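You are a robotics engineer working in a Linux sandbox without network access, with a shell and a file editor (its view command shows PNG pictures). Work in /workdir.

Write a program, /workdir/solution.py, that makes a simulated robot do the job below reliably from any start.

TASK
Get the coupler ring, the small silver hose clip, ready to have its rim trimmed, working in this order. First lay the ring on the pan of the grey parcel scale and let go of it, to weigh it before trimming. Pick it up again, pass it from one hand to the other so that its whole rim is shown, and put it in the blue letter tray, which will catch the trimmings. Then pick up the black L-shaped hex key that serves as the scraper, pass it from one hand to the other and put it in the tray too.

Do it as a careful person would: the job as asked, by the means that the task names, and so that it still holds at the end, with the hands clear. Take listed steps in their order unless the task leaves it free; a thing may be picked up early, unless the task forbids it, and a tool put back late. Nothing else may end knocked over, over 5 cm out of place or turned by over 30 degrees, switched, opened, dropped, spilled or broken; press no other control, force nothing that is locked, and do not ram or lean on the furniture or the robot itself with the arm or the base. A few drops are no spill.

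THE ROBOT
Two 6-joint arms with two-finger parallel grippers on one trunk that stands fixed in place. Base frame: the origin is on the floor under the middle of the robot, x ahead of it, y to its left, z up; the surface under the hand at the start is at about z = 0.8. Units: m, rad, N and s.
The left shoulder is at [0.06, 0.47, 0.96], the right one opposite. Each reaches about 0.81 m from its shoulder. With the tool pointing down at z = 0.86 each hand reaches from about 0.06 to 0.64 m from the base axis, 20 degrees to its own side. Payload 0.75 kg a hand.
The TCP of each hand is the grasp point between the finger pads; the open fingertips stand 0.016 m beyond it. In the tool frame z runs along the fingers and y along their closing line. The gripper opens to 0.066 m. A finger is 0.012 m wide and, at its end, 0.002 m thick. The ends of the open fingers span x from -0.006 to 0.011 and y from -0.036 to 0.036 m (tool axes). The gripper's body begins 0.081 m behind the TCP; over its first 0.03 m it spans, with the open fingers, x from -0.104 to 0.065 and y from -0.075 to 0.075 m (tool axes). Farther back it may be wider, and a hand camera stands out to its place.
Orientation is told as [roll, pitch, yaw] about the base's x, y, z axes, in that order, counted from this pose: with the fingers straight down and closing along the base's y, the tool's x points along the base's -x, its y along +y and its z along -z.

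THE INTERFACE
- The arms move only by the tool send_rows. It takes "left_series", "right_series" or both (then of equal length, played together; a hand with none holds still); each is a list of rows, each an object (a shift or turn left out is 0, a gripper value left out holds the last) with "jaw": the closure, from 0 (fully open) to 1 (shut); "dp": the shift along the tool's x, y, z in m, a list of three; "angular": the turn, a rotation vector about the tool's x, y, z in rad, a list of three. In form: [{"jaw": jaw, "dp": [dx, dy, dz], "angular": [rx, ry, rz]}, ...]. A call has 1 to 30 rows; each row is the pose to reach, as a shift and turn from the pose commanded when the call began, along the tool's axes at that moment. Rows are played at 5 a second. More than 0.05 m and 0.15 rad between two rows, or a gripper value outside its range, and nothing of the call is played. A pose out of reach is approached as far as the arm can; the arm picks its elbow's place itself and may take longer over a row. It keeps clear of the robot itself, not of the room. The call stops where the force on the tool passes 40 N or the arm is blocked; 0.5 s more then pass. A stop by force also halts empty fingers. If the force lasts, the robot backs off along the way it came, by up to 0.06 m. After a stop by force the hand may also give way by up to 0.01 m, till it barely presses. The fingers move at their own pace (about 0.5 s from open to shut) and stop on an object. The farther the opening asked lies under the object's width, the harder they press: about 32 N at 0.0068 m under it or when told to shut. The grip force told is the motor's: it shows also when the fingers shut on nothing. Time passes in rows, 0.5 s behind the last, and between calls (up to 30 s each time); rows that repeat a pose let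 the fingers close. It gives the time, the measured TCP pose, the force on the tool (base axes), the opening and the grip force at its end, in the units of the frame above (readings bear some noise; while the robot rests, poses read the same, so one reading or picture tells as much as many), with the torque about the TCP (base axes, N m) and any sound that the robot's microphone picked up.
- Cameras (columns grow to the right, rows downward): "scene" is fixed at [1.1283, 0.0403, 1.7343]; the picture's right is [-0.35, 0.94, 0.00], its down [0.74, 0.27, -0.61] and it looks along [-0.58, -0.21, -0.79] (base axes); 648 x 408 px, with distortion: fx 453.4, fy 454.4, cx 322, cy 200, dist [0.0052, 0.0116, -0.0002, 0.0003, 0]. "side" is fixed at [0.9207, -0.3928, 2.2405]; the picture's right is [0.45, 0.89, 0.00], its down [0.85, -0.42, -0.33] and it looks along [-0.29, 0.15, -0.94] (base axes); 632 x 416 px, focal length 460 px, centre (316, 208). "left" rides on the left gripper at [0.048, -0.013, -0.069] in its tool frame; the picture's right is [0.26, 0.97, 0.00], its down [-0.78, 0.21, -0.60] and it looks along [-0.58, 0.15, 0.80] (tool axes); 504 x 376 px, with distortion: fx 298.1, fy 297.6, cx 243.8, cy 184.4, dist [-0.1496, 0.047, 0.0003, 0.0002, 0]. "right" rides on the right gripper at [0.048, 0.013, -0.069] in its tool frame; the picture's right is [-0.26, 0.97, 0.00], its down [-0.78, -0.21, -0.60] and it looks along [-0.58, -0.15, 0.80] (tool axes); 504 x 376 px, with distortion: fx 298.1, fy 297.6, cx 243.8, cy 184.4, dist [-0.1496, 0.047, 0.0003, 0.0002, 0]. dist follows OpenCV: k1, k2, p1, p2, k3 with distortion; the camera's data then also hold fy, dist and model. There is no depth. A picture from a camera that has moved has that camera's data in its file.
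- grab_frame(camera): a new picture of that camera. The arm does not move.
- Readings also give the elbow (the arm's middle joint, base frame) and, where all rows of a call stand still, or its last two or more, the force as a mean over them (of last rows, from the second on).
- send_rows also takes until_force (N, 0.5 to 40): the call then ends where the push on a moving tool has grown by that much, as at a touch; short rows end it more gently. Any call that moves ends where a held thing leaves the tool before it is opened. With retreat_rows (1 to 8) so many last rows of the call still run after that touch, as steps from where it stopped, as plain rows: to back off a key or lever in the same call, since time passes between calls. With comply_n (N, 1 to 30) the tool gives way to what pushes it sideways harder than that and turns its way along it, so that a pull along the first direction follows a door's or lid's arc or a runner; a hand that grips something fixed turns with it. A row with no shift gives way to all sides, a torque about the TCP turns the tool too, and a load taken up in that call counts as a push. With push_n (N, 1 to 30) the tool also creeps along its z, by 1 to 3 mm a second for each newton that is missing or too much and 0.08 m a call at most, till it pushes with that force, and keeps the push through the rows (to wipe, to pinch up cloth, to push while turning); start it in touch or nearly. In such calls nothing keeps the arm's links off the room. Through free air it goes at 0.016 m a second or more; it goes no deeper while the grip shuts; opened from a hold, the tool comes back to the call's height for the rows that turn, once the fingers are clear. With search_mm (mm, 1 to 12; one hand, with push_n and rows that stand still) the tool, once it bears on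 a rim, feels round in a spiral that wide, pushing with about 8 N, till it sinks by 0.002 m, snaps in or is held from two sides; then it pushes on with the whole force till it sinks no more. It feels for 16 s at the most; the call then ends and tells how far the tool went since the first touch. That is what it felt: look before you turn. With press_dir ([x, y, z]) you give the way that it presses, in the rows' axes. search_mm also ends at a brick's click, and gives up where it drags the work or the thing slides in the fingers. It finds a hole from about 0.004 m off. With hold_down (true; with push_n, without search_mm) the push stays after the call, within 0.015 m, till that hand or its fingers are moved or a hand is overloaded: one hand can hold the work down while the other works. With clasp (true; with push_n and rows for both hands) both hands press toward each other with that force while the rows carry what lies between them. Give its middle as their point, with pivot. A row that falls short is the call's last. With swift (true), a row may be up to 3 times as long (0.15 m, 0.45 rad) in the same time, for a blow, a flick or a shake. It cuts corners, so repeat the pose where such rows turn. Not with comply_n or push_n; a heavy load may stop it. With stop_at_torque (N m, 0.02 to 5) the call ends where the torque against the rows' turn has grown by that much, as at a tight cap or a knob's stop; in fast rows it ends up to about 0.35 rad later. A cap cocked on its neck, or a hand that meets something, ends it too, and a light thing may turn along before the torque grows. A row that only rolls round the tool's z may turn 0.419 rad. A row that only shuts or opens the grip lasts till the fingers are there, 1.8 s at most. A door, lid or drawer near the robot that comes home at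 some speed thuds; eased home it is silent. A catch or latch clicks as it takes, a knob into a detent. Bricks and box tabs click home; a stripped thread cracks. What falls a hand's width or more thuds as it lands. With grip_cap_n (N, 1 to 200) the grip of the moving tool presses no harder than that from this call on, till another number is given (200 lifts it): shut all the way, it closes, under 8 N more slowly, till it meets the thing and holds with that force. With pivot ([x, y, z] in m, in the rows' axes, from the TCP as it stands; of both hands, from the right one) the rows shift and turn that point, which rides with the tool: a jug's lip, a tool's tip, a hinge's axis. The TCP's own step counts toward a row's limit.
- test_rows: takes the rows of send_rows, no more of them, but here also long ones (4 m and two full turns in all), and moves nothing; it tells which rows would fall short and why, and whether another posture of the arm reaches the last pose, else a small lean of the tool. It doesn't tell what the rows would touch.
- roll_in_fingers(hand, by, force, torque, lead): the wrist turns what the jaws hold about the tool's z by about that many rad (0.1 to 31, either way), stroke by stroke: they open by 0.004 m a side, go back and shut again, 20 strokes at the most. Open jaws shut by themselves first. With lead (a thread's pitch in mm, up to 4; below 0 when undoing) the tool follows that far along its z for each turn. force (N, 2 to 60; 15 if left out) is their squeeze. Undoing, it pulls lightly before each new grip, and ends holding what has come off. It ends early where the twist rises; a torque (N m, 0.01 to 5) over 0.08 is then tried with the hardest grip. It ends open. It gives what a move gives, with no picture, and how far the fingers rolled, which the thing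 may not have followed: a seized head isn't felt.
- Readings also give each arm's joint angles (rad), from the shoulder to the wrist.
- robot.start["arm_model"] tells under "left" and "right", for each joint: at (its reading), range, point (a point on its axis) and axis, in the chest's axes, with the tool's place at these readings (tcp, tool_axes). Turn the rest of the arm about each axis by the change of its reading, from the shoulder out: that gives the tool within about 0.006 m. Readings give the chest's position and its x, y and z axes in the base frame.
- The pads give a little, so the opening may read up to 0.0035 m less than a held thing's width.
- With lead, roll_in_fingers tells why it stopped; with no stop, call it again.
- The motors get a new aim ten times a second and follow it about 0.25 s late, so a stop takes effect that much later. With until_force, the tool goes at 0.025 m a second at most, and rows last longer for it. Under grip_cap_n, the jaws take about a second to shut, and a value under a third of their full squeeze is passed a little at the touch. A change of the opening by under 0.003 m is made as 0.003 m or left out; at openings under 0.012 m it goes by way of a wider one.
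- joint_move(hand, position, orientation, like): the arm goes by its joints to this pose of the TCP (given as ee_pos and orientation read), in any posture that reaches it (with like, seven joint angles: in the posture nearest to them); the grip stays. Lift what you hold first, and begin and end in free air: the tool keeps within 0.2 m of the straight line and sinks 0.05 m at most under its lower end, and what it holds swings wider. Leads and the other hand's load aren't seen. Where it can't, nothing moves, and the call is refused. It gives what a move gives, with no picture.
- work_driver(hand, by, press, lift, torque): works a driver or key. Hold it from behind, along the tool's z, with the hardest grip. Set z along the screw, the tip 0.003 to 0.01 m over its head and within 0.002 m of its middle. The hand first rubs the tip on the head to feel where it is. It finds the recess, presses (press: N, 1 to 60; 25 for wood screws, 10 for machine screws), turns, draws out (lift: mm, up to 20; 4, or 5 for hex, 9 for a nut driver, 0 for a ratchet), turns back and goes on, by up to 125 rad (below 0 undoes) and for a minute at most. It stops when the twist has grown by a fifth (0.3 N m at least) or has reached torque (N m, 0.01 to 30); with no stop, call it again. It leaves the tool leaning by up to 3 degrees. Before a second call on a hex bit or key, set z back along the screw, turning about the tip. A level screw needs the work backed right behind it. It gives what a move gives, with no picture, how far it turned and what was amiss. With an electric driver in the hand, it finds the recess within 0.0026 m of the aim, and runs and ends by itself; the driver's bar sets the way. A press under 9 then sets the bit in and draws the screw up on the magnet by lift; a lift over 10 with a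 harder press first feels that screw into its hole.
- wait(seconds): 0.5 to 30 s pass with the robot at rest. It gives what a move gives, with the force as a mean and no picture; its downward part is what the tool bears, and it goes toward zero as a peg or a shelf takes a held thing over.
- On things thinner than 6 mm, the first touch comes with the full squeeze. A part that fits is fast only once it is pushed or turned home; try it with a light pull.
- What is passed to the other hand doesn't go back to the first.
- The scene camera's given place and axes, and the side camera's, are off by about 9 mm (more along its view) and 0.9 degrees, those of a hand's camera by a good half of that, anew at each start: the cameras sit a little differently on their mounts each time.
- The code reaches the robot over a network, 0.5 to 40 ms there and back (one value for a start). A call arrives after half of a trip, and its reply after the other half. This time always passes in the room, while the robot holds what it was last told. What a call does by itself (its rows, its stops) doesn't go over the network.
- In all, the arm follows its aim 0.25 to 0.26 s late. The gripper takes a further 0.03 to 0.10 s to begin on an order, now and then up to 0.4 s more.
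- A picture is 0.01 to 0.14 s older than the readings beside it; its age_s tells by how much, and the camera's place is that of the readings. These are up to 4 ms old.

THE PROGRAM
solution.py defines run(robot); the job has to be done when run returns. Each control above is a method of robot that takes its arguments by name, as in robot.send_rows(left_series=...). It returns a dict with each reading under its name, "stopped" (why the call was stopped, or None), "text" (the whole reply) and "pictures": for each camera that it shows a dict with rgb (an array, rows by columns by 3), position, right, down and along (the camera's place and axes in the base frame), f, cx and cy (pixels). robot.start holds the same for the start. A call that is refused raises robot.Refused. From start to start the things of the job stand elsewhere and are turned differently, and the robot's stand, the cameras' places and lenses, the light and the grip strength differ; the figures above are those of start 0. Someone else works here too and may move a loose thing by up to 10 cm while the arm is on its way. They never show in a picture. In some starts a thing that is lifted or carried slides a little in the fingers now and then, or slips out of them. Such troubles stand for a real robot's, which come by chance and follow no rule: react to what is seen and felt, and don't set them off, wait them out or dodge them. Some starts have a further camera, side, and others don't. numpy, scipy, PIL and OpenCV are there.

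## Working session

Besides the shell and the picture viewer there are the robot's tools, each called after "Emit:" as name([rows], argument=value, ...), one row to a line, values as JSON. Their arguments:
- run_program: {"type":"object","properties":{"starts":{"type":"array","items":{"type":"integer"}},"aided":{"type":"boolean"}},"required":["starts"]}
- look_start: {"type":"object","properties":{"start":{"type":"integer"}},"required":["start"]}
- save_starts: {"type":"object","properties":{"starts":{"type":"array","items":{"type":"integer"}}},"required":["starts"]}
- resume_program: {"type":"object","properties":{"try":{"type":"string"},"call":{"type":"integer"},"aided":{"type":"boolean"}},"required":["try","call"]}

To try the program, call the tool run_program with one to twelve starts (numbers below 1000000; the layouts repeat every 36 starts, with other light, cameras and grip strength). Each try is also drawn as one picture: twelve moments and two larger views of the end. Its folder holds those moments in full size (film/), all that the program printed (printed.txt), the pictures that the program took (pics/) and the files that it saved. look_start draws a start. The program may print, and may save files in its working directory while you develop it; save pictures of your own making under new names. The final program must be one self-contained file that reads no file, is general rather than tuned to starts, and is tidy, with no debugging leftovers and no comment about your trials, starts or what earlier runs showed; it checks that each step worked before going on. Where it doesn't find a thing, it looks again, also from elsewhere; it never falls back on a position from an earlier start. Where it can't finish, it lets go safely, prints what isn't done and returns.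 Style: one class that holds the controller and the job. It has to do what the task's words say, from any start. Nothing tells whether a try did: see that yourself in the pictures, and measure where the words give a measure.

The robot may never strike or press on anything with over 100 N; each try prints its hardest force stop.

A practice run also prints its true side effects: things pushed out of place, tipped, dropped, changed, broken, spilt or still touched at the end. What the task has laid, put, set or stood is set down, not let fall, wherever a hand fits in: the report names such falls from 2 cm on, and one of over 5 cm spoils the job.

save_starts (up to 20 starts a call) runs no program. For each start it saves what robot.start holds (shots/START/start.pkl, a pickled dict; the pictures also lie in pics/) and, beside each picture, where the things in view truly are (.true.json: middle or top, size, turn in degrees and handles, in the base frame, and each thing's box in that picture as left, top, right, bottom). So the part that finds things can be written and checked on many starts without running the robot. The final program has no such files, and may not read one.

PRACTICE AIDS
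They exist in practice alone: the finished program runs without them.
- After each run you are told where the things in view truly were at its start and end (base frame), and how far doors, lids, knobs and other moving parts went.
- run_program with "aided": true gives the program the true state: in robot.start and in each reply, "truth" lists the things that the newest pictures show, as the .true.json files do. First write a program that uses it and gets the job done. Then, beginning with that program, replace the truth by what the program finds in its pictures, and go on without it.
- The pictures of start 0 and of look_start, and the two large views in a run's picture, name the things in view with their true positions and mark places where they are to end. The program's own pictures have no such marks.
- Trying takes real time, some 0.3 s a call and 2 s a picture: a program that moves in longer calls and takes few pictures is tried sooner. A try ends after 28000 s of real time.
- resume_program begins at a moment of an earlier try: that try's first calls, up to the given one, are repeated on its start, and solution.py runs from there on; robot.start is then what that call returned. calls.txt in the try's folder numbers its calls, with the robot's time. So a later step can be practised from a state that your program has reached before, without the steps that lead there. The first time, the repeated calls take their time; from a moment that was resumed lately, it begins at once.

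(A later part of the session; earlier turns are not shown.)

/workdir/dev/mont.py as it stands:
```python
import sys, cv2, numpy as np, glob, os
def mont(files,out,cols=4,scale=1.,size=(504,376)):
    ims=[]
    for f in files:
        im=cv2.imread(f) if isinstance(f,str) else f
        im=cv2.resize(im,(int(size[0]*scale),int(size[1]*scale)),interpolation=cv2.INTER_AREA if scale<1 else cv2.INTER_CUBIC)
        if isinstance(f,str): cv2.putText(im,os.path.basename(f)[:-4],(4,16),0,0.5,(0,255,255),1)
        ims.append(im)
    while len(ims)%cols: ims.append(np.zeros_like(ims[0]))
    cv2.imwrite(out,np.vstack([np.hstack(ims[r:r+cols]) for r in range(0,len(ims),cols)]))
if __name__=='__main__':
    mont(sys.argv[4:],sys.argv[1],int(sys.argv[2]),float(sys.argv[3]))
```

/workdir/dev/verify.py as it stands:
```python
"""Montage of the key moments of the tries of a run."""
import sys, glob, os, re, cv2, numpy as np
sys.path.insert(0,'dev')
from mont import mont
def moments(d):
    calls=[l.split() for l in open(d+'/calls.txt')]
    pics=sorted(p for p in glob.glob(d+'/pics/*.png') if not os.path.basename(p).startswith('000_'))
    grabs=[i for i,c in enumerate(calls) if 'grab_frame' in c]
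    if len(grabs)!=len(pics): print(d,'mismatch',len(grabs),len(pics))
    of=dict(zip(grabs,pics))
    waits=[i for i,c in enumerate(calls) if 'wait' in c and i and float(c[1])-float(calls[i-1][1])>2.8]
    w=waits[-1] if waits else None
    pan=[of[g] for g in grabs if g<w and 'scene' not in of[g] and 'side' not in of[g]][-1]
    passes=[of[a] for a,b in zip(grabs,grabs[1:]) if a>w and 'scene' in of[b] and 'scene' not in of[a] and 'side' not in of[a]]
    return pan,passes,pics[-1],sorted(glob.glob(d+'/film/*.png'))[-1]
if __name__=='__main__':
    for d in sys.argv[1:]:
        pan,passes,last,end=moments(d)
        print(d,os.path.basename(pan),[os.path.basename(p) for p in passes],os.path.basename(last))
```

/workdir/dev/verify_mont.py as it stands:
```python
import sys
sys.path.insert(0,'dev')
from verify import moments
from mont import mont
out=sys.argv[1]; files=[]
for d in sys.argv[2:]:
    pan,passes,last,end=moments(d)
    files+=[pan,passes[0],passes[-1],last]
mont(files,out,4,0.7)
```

View /workdir/v/a.png

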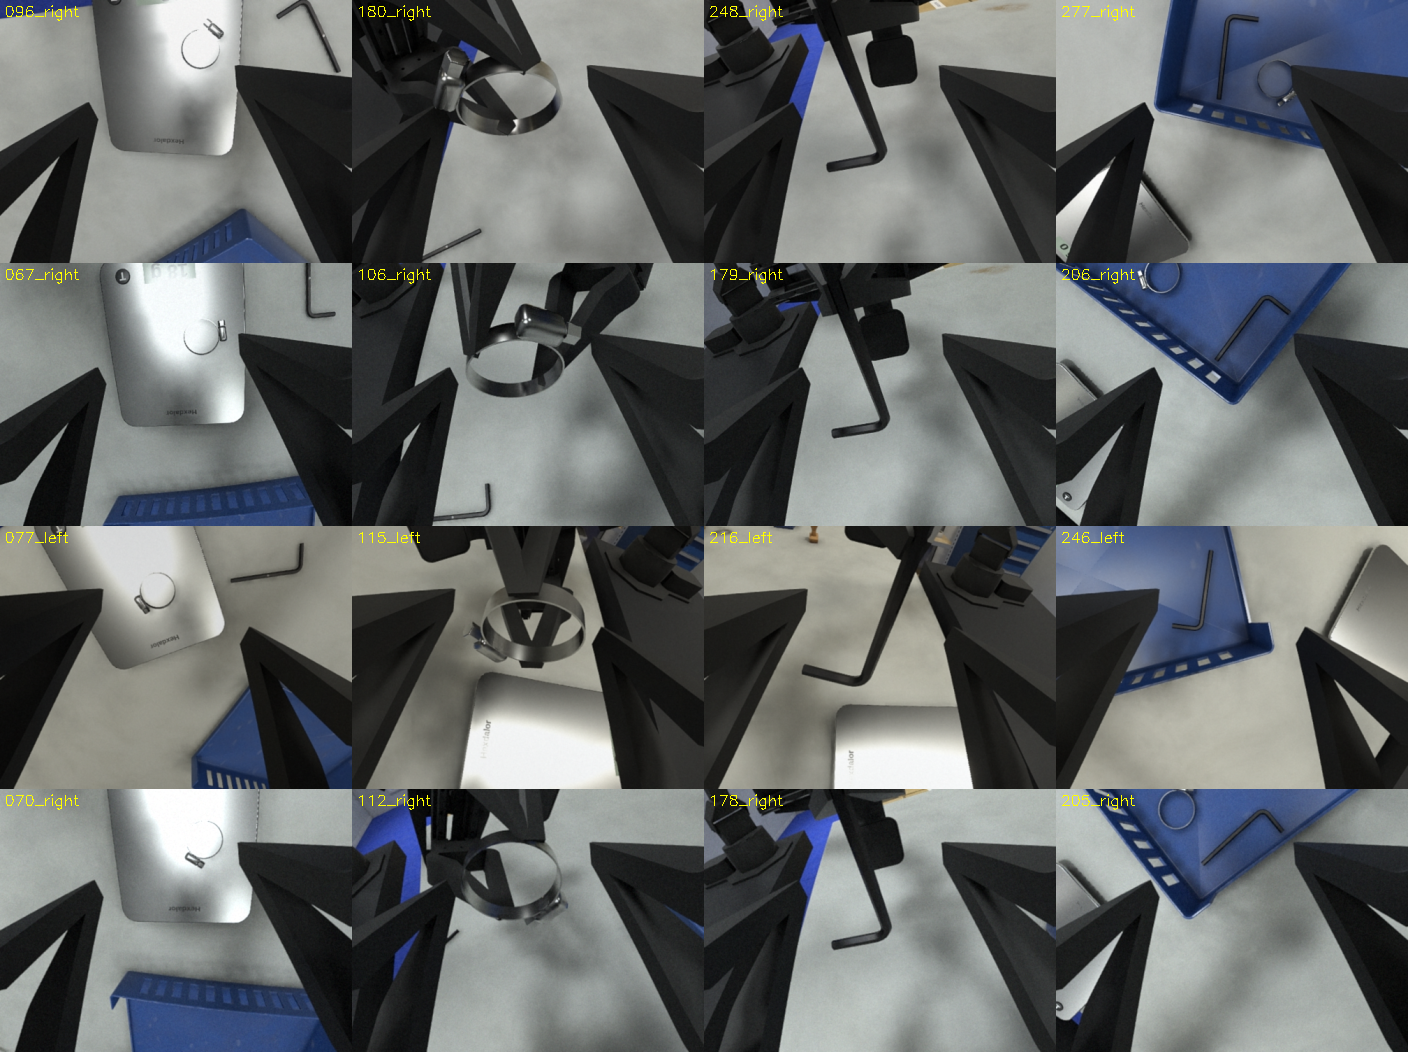

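View /workdir/v/b.png

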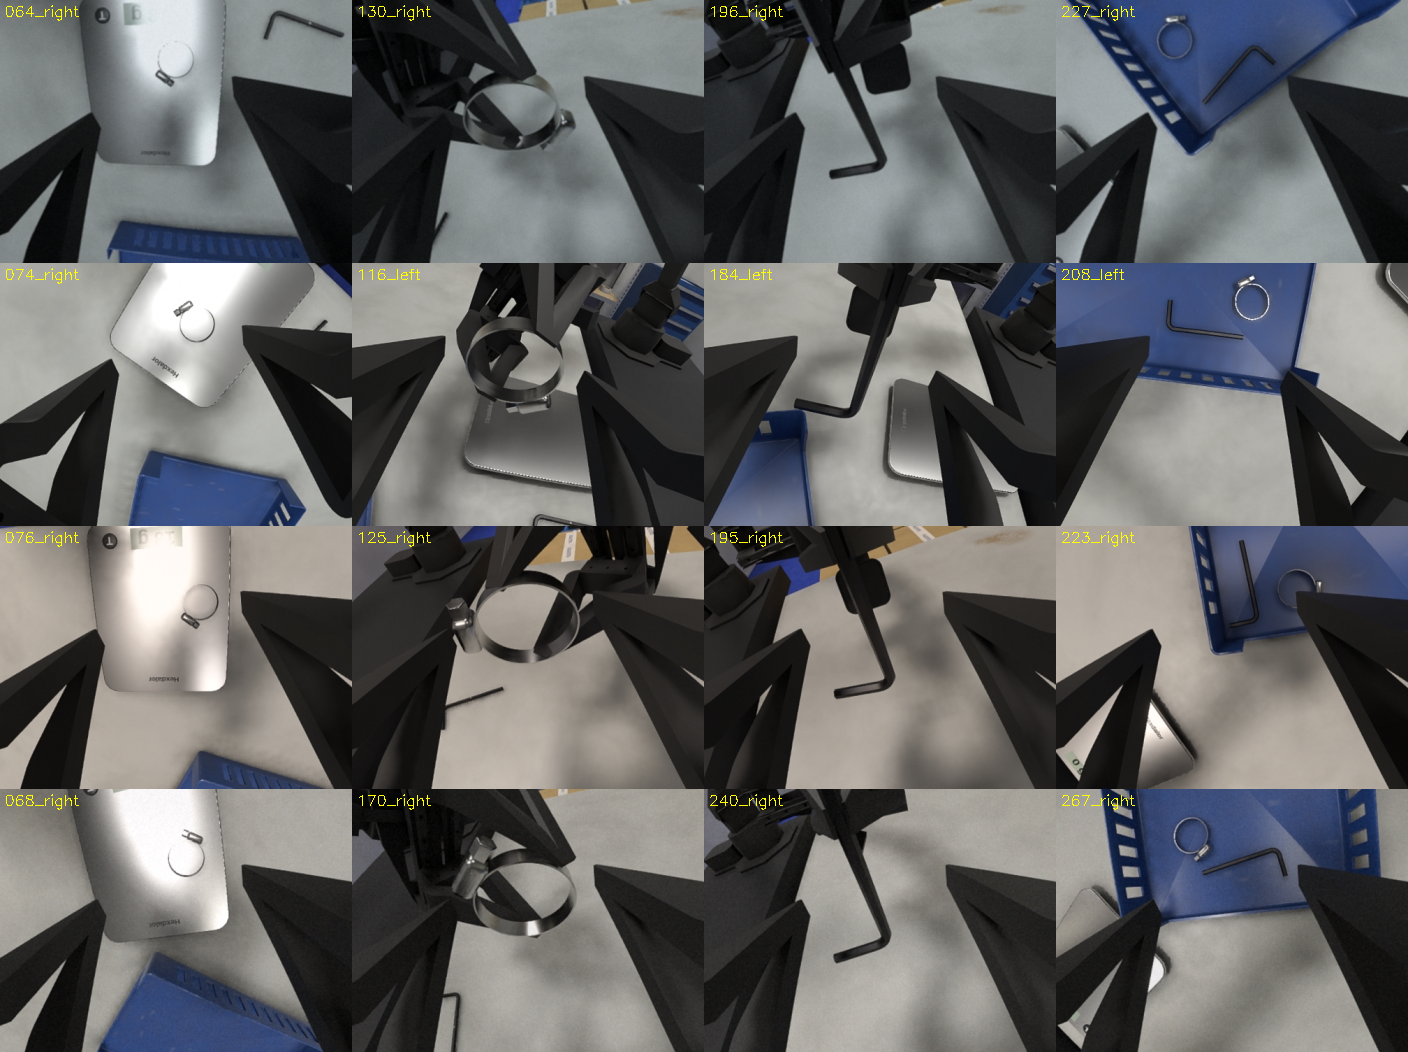

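View /workdir/v/c.png

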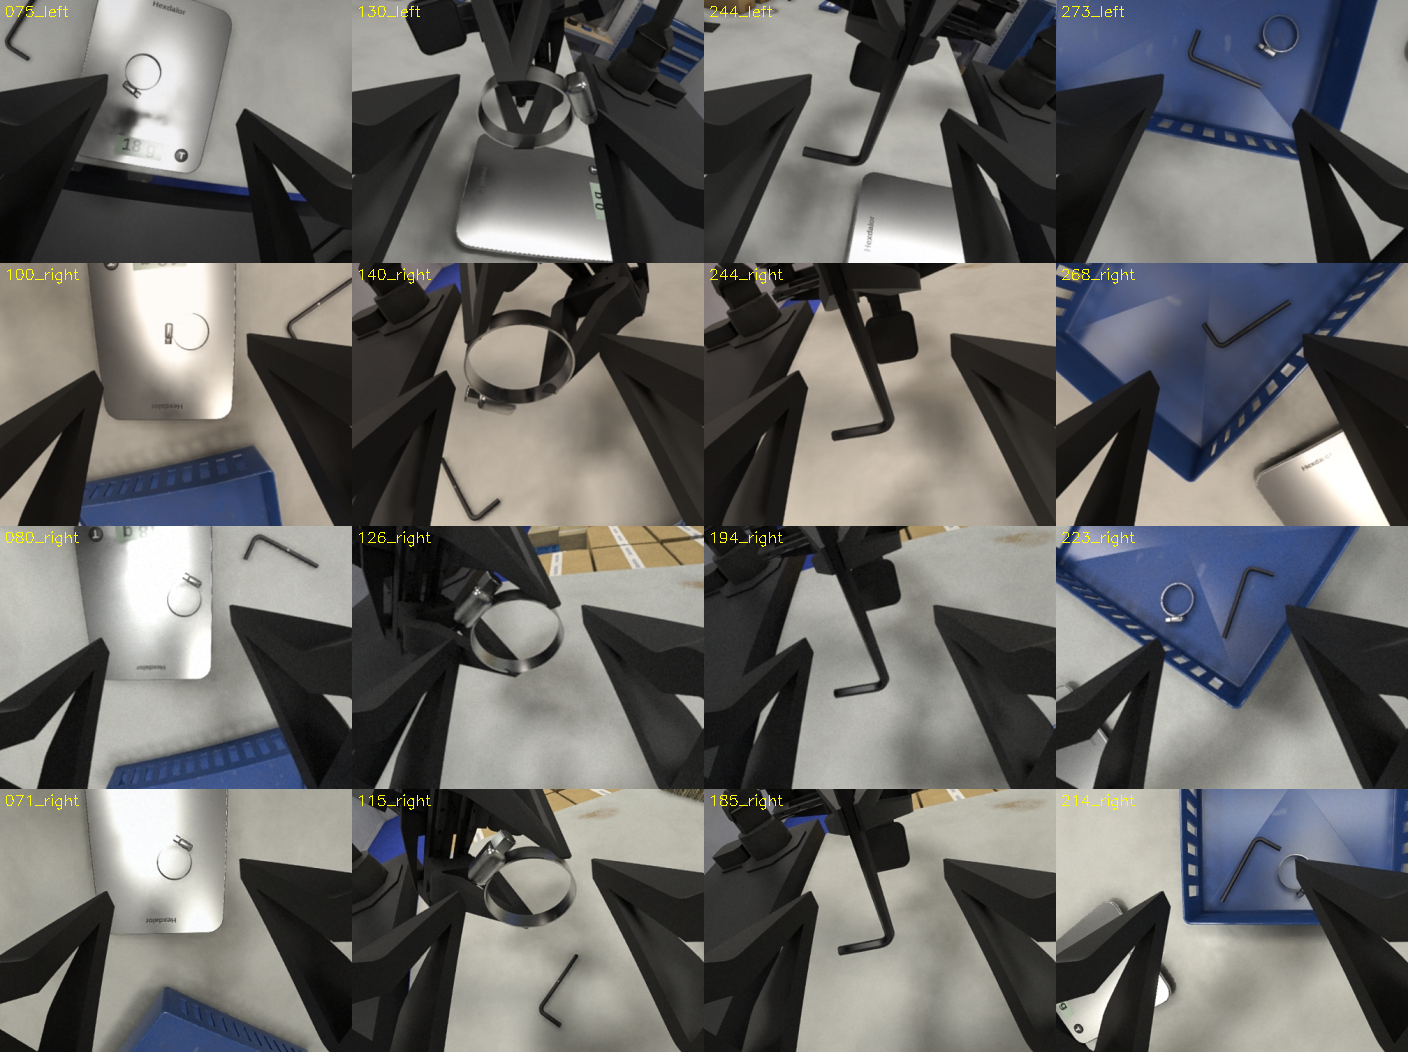

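Emit:
run_program(starts=[1081,1084,1087,1090,1093,1096,1099,1102,1105,1108,1111,1114])

```text
start 1081: the program ran to its end; ended at 463 s after 280 calls; force stops 0; side effects: none; picture: runs/039_start1081/film.png
truly, at the start (base frame, m): hose clip middle [0.221, 0.081, 0.806], turned 101.0 degrees; parcel scale pan top [0.343, -0.118, 0.818], turned -90.0 degrees; rack letter tray top [0.612, -0.061, 0.804], turned 13.0 degrees; hex key middle [0.352, 0.107, 0.802], turned -96.0 degrees; parcel scale middle [0.325, -0.118, 0.809], turned -90.0 degrees; parcel scale tare button middle [0.239, -0.173, 0.819], slid to -0.0 (shut 0.0, open 0.002); letter tray middle [0.612, -0.061, 0.832], turned 13.0 degrees
truly, at the end (base frame, m): hose clip middle [0.611, -0.178, 0.809], turned 100.0 degrees; parcel scale pan top [0.343, -0.118, 0.818], turned -90.0 degrees; rack letter tray top [0.619, -0.059, 0.804], turned 14.0 degrees; hex key middle [0.589, -0.115, 0.806], turned 83.0 degrees; parcel scale tare button middle [0.239, -0.173, 0.819], slid to -0.0 (shut 0.0, open 0.002); parcel scale middle [0.325, -0.118, 0.809], turned -90.0 degrees
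truly, parts that move: parcel scale tare button slides from 0 (shut) to 2 (open) mm: -0 at the start, -0 to -0 on the way, -0 at the end; barcode scanner trigger turns from 0 (shut) to 12 (open) degrees: -0 at the start, -0 to -0 on the way, -0 at the end
Done: getting ready
Done: weighing the ring
Trouble in passing the ring and putting it in the tray: the ring slipped out of the left hand
Trouble in passing the ring and putting it in the tray: the ring slipped out of the left hand
Trouble in passing the ring and putting it in the tray: the ring slipped out of the left hand
Done: passing the ring and putting it in the tray
Done: passing the key and putting it in the tray
Done: checking the tray

start 1084: the program ran to its end; ended at 397 s after 239 calls; force stops 0; side effects: none; picture: runs/039_start1084/film.png
truly, at the start (base frame, m): hose clip middle [0.337, 0.156, 0.806], turned -116.0 degrees; parcel scale pan top [0.343, -0.259, 0.818], turned -90.0 degrees; rack letter tray top [0.71, -0.125, 0.804], turned 47.0 degrees; hex key middle [0.289, 0.039, 0.802], turned -5.0 degrees; parcel scale middle [0.325, -0.259, 0.809], turned -90.0 degrees; parcel scale tare button middle [0.239, -0.314, 0.819], slid to -0.0 (shut 0.0, open 0.002)
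truly, at the end (base frame, m): hose clip middle [0.632, -0.137, 0.809], turned -8.0 degrees; parcel scale pan top [0.343, -0.259, 0.818], turned -90.0 degrees; rack letter tray top [0.713, -0.127, 0.804], turned 47.0 degrees; hex key middle [0.677, -0.181, 0.806], turned 39.0 degrees; parcel scale tare button middle [0.239, -0.313, 0.819], slid to -0.0 (shut 0.0, open 0.002); parcel scale middle [0.325, -0.259, 0.809], turned -90.0 degrees
truly, parts that move: parcel scale tare button slides from 0 (shut) to 2 (open) mm: -0 at the start, -0 to -0 on the way, -0 at the end; station emergency stop slides from 0 (shut) to 7 (open) mm: 0 at the start, 0 to 0 on the way, 0 at the end; station stop button slides from 0 (shut) to 4 (open) mm: -0 at the start, -0 to -0 on the way, -0 at the end; station start button slides from 0 (shut) to 4 (open) mm: -0 at the start, -0 to -0 on the way, -0 at the end; direction switch turns from 0 (shut) to 90 (open) degrees: 0 at the start, 0 to 0 on the way, 0 at the end
Done: getting ready
Trouble in weighing the ring: the ring hasn't come to lie in its place at the scale
Done: weighing the ring
Done: passing the ring and putting it in the tray
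Done: passing the key and putting it in the tray
Done: checking the tray

start 1087: the program ran to its end; ended at 356 s after 224 calls; force stops 0; side effects: none; picture: runs/039_start1087/film.png
truly, at the start (base frame, m): hose clip middle [0.412, 0.233, 0.806], turned -65.0 degrees; parcel scale pan top [0.343, -0.064, 0.818], turned -90.0 degrees; rack letter tray top [0.683, 0.157, 0.804], turned -115.0 degrees; hex key middle [0.345, 0.114, 0.802], turned -126.0 degrees; parcel scale middle [0.325, -0.064, 0.809], turned -90.0 degrees; parcel scale tare button middle [0.239, -0.119, 0.819], slid to -0.0 (shut 0.0, open 0.002)
truly, at the end (base frame, m): hose clip middle [0.606, 0.164, 0.809], turned 25.0 degrees; parcel scale pan top [0.343, -0.064, 0.818], turned -90.0 degrees; rack letter tray top [0.684, 0.152, 0.804], turned -115.0 degrees; hex key middle [0.631, 0.223, 0.806], turned -16.0 degrees; parcel scale tare button middle [0.239, -0.119, 0.819], slid to -0.0 (shut 0.0, open 0.002); parcel scale middle [0.325, -0.064, 0.809], turned -90.0 degrees
truly, parts that move: parcel scale tare button slides from 0 (shut) to 2 (open) mm: -0 at the start, -0 to -0 on the way, -0 at the end; direction switch turns from 0 (shut) to 90 (open) degrees: 0 at the start, 0 to 0 on the way, 0 at the end; main switch turns from 0 (shut) to 90 (open) degrees: 90 at the start, 90 to 90 on the way, 90 at the end; station start button slides from 0 (shut) to 4 (open) mm: -0 at the start, -0 to -0 on the way, -0 at the end; station stop button slides from 0 (shut) to 4 (open) mm: -0 at the start, -0 to -0 on the way, -0 at the end; station emergency stop slides from 0 (shut) to 7 (open) mm: 0 at the start, 0 to 0 on the way, 0 at the end
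Done: getting ready
Done: weighing the ring
Done: passing the ring and putting it in the tray
Done: passing the key and putting it in the tray
Done: checking the tray

start 1090: the program ran to its end; ended at 381 s after 234 calls; force stops 4, the hardest at 40 N; side effects: none; picture: runs/039_start1090/film.png
truly, at the start (base frame, m): hose clip middle [0.395, 0.103, 0.806], turned -30.0 degrees; parcel scale pan top [0.343, -0.286, 0.818], turned -90.0 degrees; rack letter tray top [0.689, -0.155, 0.804], turned 52.0 degrees; hex key middle [0.223, -0.059, 0.802], turned -91.0 degrees; parcel scale middle [0.325, -0.286, 0.809], turned -90.0 degrees; parcel scale tare button middle [0.239, -0.341, 0.819], slid to -0.0 (shut 0.0, open 0.002)
truly, at the end (base frame, m): hose clip middle [0.603, -0.195, 0.809], turned 173.0 degrees; parcel scale pan top [0.343, -0.286, 0.818], turned -90.0 degrees; rack letter tray top [0.697, -0.156, 0.804], turned 52.0 degrees; hex key middle [0.576, -0.132, 0.806], turned 47.0 degrees; parcel scale tare button middle [0.239, -0.341, 0.819], slid to -0.0 (shut 0.0, open 0.002); parcel scale middle [0.325, -0.286, 0.809], turned -90.0 degrees
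truly, parts that move: parcel scale tare button slides from 0 (shut) to 2 (open) mm: -0 at the start, -0 to -0 on the way, -0 at the end; station stop button slides from 0 (shut) to 4 (open) mm: -0 at the start, -0 to -0 on the way, -0 at the end; station start button slides from 0 (shut) to 4 (open) mm: -0 at the start, -0 to -0 on the way, -0 at the end; direction switch turns from 0 (shut) to 90 (open) degrees: 0 at the start, 0 to 0 on the way, 0 at the end; station emergency stop slides from 0 (shut) to 7 (open) mm: 0 at the start, 0 to 0 on the way, 0 at the end; main switch turns from 0 (shut) to 90 (open) degrees: 90 at the start, 90 to 90 on the way, 90 at the end
Done: getting ready
Done: weighing the ring
Done: passing the ring and putting it in the tray
Trouble in passing the key and putting it in the tray: the key slipped out of the left hand
Done: passing the key and putting it in the tray
Done: checking the tray

start 1093: the program ran to its end; ended at 408 s after 264 calls; force stops 0; side effects: none; picture: runs/039_start1093/film.png
truly, at the start (base frame, m): hose clip middle [0.246, 0.017, 0.806], turned 51.0 degrees; parcel scale pan top [0.372, -0.32, 0.818], turned -90.0 degrees; rack letter tray top [0.71, -0.23, 0.804], turned -123.0 degrees; hex key middle [0.235, -0.15, 0.802], turned 78.0 degrees; parcel scale tare button middle [0.268, -0.375, 0.819], slid to -0.0 (shut 0.0, open 0.002); parcel scale middle [0.354, -0.32, 0.809], turned -90.0 degrees
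truly, at the end (base frame, m): hose clip middle [0.616, -0.183, 0.809], turned 47.0 degrees; parcel scale pan top [0.372, -0.32, 0.818], turned -90.0 degrees; rack letter tray top [0.701, -0.23, 0.804], turned -123.0 degrees; hex key middle [0.624, -0.268, 0.806], turned -22.0 degrees; parcel scale tare button middle [0.268, -0.375, 0.819], slid to -0.0 (shut 0.0, open 0.002); parcel scale middle [0.354, -0.32, 0.809], turned -90.0 degrees
truly, parts that move: parcel scale tare button slides from 0 (shut) to 2 (open) mm: -0 at the start, -0 to -0 on the way, -0 at the end; station emergency stop slides from 0 (shut) to 7 (open) mm: 0 at the start, 0 to 0 on the way, 0 at the end; barcode scanner trigger turns from 0 (shut) to 12 (open) degrees: -0 at the start, -0 to -0 on the way, -0 at the end; station stop button slides from 0 (shut) to 4 (open) mm: -0 at the start, -0 to -0 on the way, -0 at the end; station start button slides from 0 (shut) to 4 (open) mm: -0 at the start, -0 to -0 on the way, -0 at the end; direction switch turns from 0 (shut) to 90 (open) degrees: 0 at the start, 0 to 0 on the way, 0 at the end
Done: getting ready
Done: weighing the ring
Done: passing the ring and putting it in the tray
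Done: passing the key and putting it in the tray
Done: checking the tray

start 1096: the program ran to its end; ended at 377 s after 231 calls; force stops 0; side effects: none; picture: runs/039_start1096/film.png
truly, at the start (base frame, m): hose clip middle [0.313, 0.136, 0.806], turned -107.0 degrees; parcel scale pan top [0.343, -0.193, 0.818], turned -90.0 degrees; rack letter tray top [0.674, -0.093, 0.804], turned 135.0 degrees; hex key middle [0.357, -0.032, 0.802], turned 140.0 degrees; parcel scale middle [0.325, -0.193, 0.809], turned -90.0 degrees; parcel scale tare button middle [0.239, -0.248, 0.819], slid to -0.0 (shut 0.0, open 0.002)
truly, at the end (base frame, m): hose clip middle [0.573, -0.115, 0.809], turned 132.0 degrees; parcel scale pan top [0.343, -0.193, 0.818], turned -90.0 degrees; rack letter tray top [0.675, -0.092, 0.804], turned 135.0 degrees; hex key middle [0.601, -0.199, 0.806], turned -30.0 degrees; parcel scale tare button middle [0.239, -0.248, 0.819], slid to -0.0 (shut 0.0, open 0.002); parcel scale middle [0.325, -0.193, 0.809], turned -90.0 degrees
truly, parts that move: parcel scale tare button slides from 0 (shut) to 2 (open) mm: -0 at the start, -0 to -0 on the way, -0 at the end; station emergency stop slides from 0 (shut) to 7 (open) mm: 0 at the start, 0 to 0 on the way, 0 at the end; station stop button slides from 0 (shut) to 4 (open) mm: -0 at the start, -0 to -0 on the way, -0 at the end; station start button slides from 0 (shut) to 4 (open) mm: -0 at the start, -0 to -0 on the way, -0 at the end; direction switch turns from 0 (shut) to 90 (open) degrees: 0 at the start, 0 to 0 on the way, 0 at the end
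Done: getting ready
Done: weighing the ring
Done: passing the ring and putting it in the tray
Trouble in passing the key and putting it in the tray: the left hand can't get at the key
Done: passing the key and putting it in the tray
Done: checking the tray

start 1099: the program ran to its end; ended at 304 s after 184 calls; force stops 0; side effects: none; picture: runs/039_start1099/film.png
truly, at the start (base frame, m): hose clip middle [0.243, 0.127, 0.806], turned -17.0 degrees; parcel scale pan top [0.343, -0.123, 0.818], turned -90.0 degrees; rack letter tray top [0.618, 0.13, 0.804], turned 166.0 degrees; hex key middle [0.351, 0.107, 0.802], turned 70.0 degrees; parcel scale middle [0.325, -0.123, 0.809], turned -90.0 degrees; parcel scale tare button middle [0.239, -0.178, 0.819], slid to -0.0 (shut 0.0, open 0.002); letter tray middle [0.618, 0.13, 0.832], turned 166.0 degrees
truly, at the end (base frame, m): hose clip middle [0.59, 0.172, 0.809], turned 60.0 degrees; parcel scale pan top [0.343, -0.123, 0.818], turned -90.0 degrees; rack letter tray top [0.615, 0.125, 0.804], turned 167.0 degrees; hex key middle [0.622, 0.221, 0.806], turned -23.0 degrees; parcel scale tare button middle [0.239, -0.178, 0.819], slid to -0.0 (shut 0.0, open 0.002); parcel scale middle [0.325, -0.123, 0.809], turned -90.0 degrees
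truly, parts that move: parcel scale tare button slides from 0 (shut) to 2 (open) mm: -0 at the start, -0 to -0 on the way, -0 at the end; station start button slides from 0 (shut) to 4 (open) mm: -0 at the start, -0 to -0 on the way, -0 at the end; station stop button slides from 0 (shut) to 4 (open) mm: -0 at the start, -0 to -0 on the way, -0 at the end; direction switch turns from 0 (shut) to 90 (open) degrees: 0 at the start, 0 to 0 on the way, 0 at the end; station emergency stop slides from 0 (shut) to 7 (open) mm: 0 at the start, 0 to 0 on the way, 0 at the end; main switch turns from 0 (shut) to 90 (open) degrees: 90 at the start, 90 to 90 on the way, 90 at the end
Done: getting ready
Done: weighing the ring
Done: passing the ring and putting it in the tray
Done: passing the key and putting it in the tray
Done: checking the tray

start 1102: the program ran to its end; ended at 302 s after 177 calls; force stops 0; side effects: none; picture: runs/039_start1102/film.png
truly, at the start (base frame, m): hose clip middle [0.296, 0.06, 0.806], turned -47.0 degrees; parcel scale pan top [0.343, -0.222, 0.818], turned -90.0 degrees; rack letter tray top [0.702, -0.183, 0.804], turned -138.0 degrees; hex key middle [0.399, -0.047, 0.802], turned -132.0 degrees; parcel scale middle [0.325, -0.222, 0.809], turned -90.0 degrees; letter tray middle [0.702, -0.183, 0.832], turned -138.0 degrees
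truly, at the end (base frame, m): hose clip middle [0.611, -0.187, 0.809], turned 85.0 degrees; parcel scale pan top [0.343, -0.222, 0.818], turned -90.0 degrees; rack letter tray top [0.703, -0.182, 0.804], turned -139.0 degrees; hex key middle [0.602, -0.127, 0.806], turned 40.0 degrees; parcel scale tare button middle [0.239, -0.277, 0.819], slid to -0.0 (shut 0.0, open 0.002); parcel scale middle [0.325, -0.222, 0.809], turned -90.0 degrees
truly, parts that move: station emergency stop slides from 0 (shut) to 7 (open) mm: 0 at the start, 0 to 0 on the way, 0 at the end; station stop button slides from 0 (shut) to 4 (open) mm: -0 at the start, -0 to -0 on the way, -0 at the end; parcel scale tare button slides from 0 (shut) to 2 (open) mm: -0 at the start, -0 to -0 on the way, -0 at the end; station start button slides from 0 (shut) to 4 (open) mm: -0 at the start, -0 to -0 on the way, -0 at the end; direction switch turns from 0 (shut) to 90 (open) degrees: 0 at the start, 0 to 0 on the way, 0 at the end; main switch turns from 0 (shut) to 90 (open) degrees: 90 at the start, 90 to 90 on the way, 90 at the end
Done: getting ready
Done: weighing the ring
Done: passing the ring and putting it in the tray
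Done: passing the key and putting it in the tray
Done: checking the tray

start 1105: the program ran to its end; ended at 357 s after 216 calls; force stops 1, the hardest at 40 N; side effects: none; picture: runs/039_start1105/film.png
truly, at the start (base frame, m): hose clip middle [0.436, 0.087, 0.806], turned -114.0 degrees; parcel scale pan top [0.393, -0.22, 0.818], turned -90.0 degrees; rack letter tray top [0.679, -0.228, 0.804], turned 14.0 degrees; hex key middle [0.424, -0.028, 0.802], turned 129.0 degrees; parcel scale tare button middle [0.289, -0.275, 0.819], slid to -0.0 (shut 0.0, open 0.002); parcel scale middle [0.375, -0.22, 0.809], turned -90.0 degrees
truly, at the end (base frame, m): hose clip middle [0.683, -0.322, 0.809], turned 128.0 degrees; parcel scale pan top [0.393, -0.22, 0.818], turned -90.0 degrees; rack letter tray top [0.678, -0.228, 0.804], turned 14.0 degrees; hex key middle [0.64, -0.269, 0.806], turned 91.0 degrees; parcel scale tare button middle [0.289, -0.275, 0.819], slid to -0.0 (shut 0.0, open 0.002); parcel scale middle [0.375, -0.22, 0.809], turned -90.0 degrees
truly, parts that move: parcel scale tare button slides from 0 (shut) to 2 (open) mm: -0 at the start, -0 to -0 on the way, -0 at the end; barcode scanner trigger turns from 0 (shut) to 12 (open) degrees: -0 at the start, -0 to -0 on the way, -0 at the end; station emergency stop slides from 0 (shut) to 7 (open) mm: 0 at the start, 0 to 0 on the way, 0 at the end; station stop button slides from 0 (shut) to 4 (open) mm: -0 at the start, -0 to -0 on the way, -0 at the end; station start button slides from 0 (shut) to 4 (open) mm: -0 at the start, -0 to -0 on the way, -0 at the end
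Done: getting ready
Done: weighing the ring
Done: passing the ring and putting it in the tray
Done: passing the key and putting it in the tray
Done: checking the tray

start 1108: the program ran to its end; ended at 298 s after 186 calls; force stops 0; side effects: none; picture: runs/039_start1108/film.png
truly, at the start (base frame, m): hose clip middle [0.231, 0.008, 0.806], turned -56.0 degrees; parcel scale pan top [0.343, -0.2, 0.818], turned -90.0 degrees; rack letter tray top [0.628, -0.14, 0.804], turned 163.0 degrees; hex key middle [0.341, 0.037, 0.802], turned 78.0 degrees; parcel scale middle [0.325, -0.2, 0.809], turned -90.0 degrees; parcel scale tare button middle [0.239, -0.255, 0.819], slid to -0.0 (shut 0.0, open 0.002); letter tray middle [0.628, -0.14, 0.832], turned 163.0 degrees
truly, at the end (base frame, m): hose clip middle [0.595, -0.178, 0.809], turned -19.0 degrees; parcel scale pan top [0.343, -0.2, 0.818], turned -90.0 degrees; rack letter tray top [0.629, -0.145, 0.804], turned 163.0 degrees; hex key middle [0.616, -0.266, 0.806], turned -3.0 degrees; parcel scale tare button middle [0.239, -0.255, 0.819], slid to -0.0 (shut 0.0, open 0.002); parcel scale middle [0.325, -0.2, 0.809], turned -90.0 degrees
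truly, parts that move: parcel scale tare button slides from 0 (shut) to 2 (open) mm: -0 at the start, -0 to -0 on the way, -0 at the end; station emergency stop slides from 0 (shut) to 7 (open) mm: 0 at the start, 0 to 0 on the way, 0 at the end; station stop button slides from 0 (shut) to 4 (open) mm: -0 at the start, -0 to -0 on the way, -0 at the end
Done: getting ready
Done: weighing the ring
Done: passing the ring and putting it in the tray
Done: passing the key and putting it in the tray
Done: checking the tray

start 1111: the program ran to its end; ended at 300 s after 183 calls; force stops 0; side effects: none; picture: runs/039_start1111/film.png
truly, at the start (base frame, m): hose clip middle [0.351, 0.119, 0.806], turned 90.0 degrees; parcel scale pan top [0.343, -0.155, 0.818], turned -90.0 degrees; rack letter tray top [0.707, -0.132, 0.804], turned 135.0 degrees; hex key middle [0.28, -0.003, 0.802], turned -156.0 degrees; parcel scale tare button middle [0.239, -0.21, 0.819], slid to -0.0 (shut 0.0, open 0.002); parcel scale middle [0.325, -0.155, 0.809], turned -90.0 degrees
truly, at the end (base frame, m): hose clip middle [0.62, -0.223, 0.809], turned 84.0 degrees; parcel scale pan top [0.343, -0.155, 0.818], turned -90.0 degrees; rack letter tray top [0.709, -0.135, 0.804], turned 135.0 degrees; hex key middle [0.605, -0.164, 0.806], turned 43.0 degrees; parcel scale tare button middle [0.239, -0.21, 0.819], slid to -0.0 (shut 0.0, open 0.002); parcel scale middle [0.325, -0.155, 0.809], turned -90.0 degrees
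truly, parts that move: parcel scale tare button slides from 0 (shut) to 2 (open) mm: -0 at the start, -0 to -0 on the way, -0 at the end; station emergency stop slides from 0 (shut) to 7 (open) mm: 0 at the start, 0 to 0 on the way, 0 at the end; station stop button slides from 0 (shut) to 4 (open) mm: -0 at the start, -0 to -0 on the way, -0 at the end; station start button slides from 0 (shut) to 4 (open) mm: -0 at the start, -0 to -0 on the way, -0 at the end; direction switch turns from 0 (shut) to 90 (open) degrees: 0 at the start, 0 to 0 on the way, 0 at the end
Done: getting ready
Done: weighing the ring
Done: passing the ring and putting it in the tray
Done: passing the key and putting it in the tray
Done: checking the tray

start 1114: the program ran to its end; ended at 297 s after 189 calls; force stops 0; side effects: none; picture: runs/039_start1114/film.png
truly, at the start (base frame, m): hose clip middle [0.332, 0.212, 0.806], turned -59.0 degrees; parcel scale pan top [0.343, -0.074, 0.818], turned -90.0 degrees; rack letter tray top [0.645, -0.03, 0.804], turned 150.0 degrees; hex key middle [0.309, 0.096, 0.802], turned 112.0 degrees; parcel scale tare button middle [0.239, -0.129, 0.819], slid to -0.0 (shut 0.0, open 0.002); parcel scale middle [0.325, -0.074, 0.809], turned -90.0 degrees
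truly, at the end (base frame, m): hose clip middle [0.589, -0.14, 0.809], turned 166.0 degrees; parcel scale pan top [0.343, -0.074, 0.818], turned -90.0 degrees; rack letter tray top [0.65, -0.033, 0.804], turned 150.0 degrees; hex key middle [0.552, -0.079, 0.806], turned 58.0 degrees; parcel scale tare button middle [0.239, -0.129, 0.819], slid to -0.0 (shut 0.0, open 0.002); parcel scale middle [0.325, -0.074, 0.809], turned -90.0 degrees
truly, parts that move: parcel scale tare button slides from 0 (shut) to 2 (open) mm: -0 at the start, -0 to -0 on the way, -0 at the end; station emergency stop slides from 0 (shut) to 7 (open) mm: 0 at the start, 0 to 0 on the way, 0 at the end
Done: getting ready
Done: weighing the ring
Done: passing the ring and putting it in the tray
Done: passing the key and putting it in the tray
Done: checking the tray
```

```bash
cd /workdir && python3 dev/verify.py runs/039_*; python3 dev/verify_mont.py v/a.png runs/039_start{1081,1084,1087,1090}; python3 dev/verify_mont.py v/b.png runs/039_start{1093,1096,1099,1102}; python3 dev/verify_mont.py v/c.png runs/039_start{1105,1108,1111,1114}
```

```text
runs/039_start1081 067_right.png ['141_left.png', '222_right.png', '288_right.png'] 315_right.png
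runs/039_start1084 130_right.png ['177_right.png', '238_right.png'] 271_right.png
runs/039_start1087 072_left.png ['117_left.png', '223_left.png'] 253_left.png
runs/039_start1090 077_right.png ['129_right.png', '242_right.png'] 266_right.png
runs/039_start1093 079_right.png ['160_right.png', '270_right.png'] 298_right.png
runs/039_start1096 073_right.png ['114_right.png', '237_right.png'] 264_right.png
runs/039_start1099 076_right.png ['111_left.png', '182_left.png'] 213_left.png
runs/039_start1102 071_right.png ['114_right.png', '178_right.png'] 207_right.png
runs/039_start1105 070_right.png ['111_right.png', '222_right.png'] 247_right.png
runs/039_start1108 070_right.png ['113_right.png', '184_right.png'] 215_right.png
runs/039_start1111 066_right.png ['112_right.png', '180_right.png'] 211_right.png
runs/039_start1114 069_left.png ['106_right.png', '186_right.png'] 217_right.png
```

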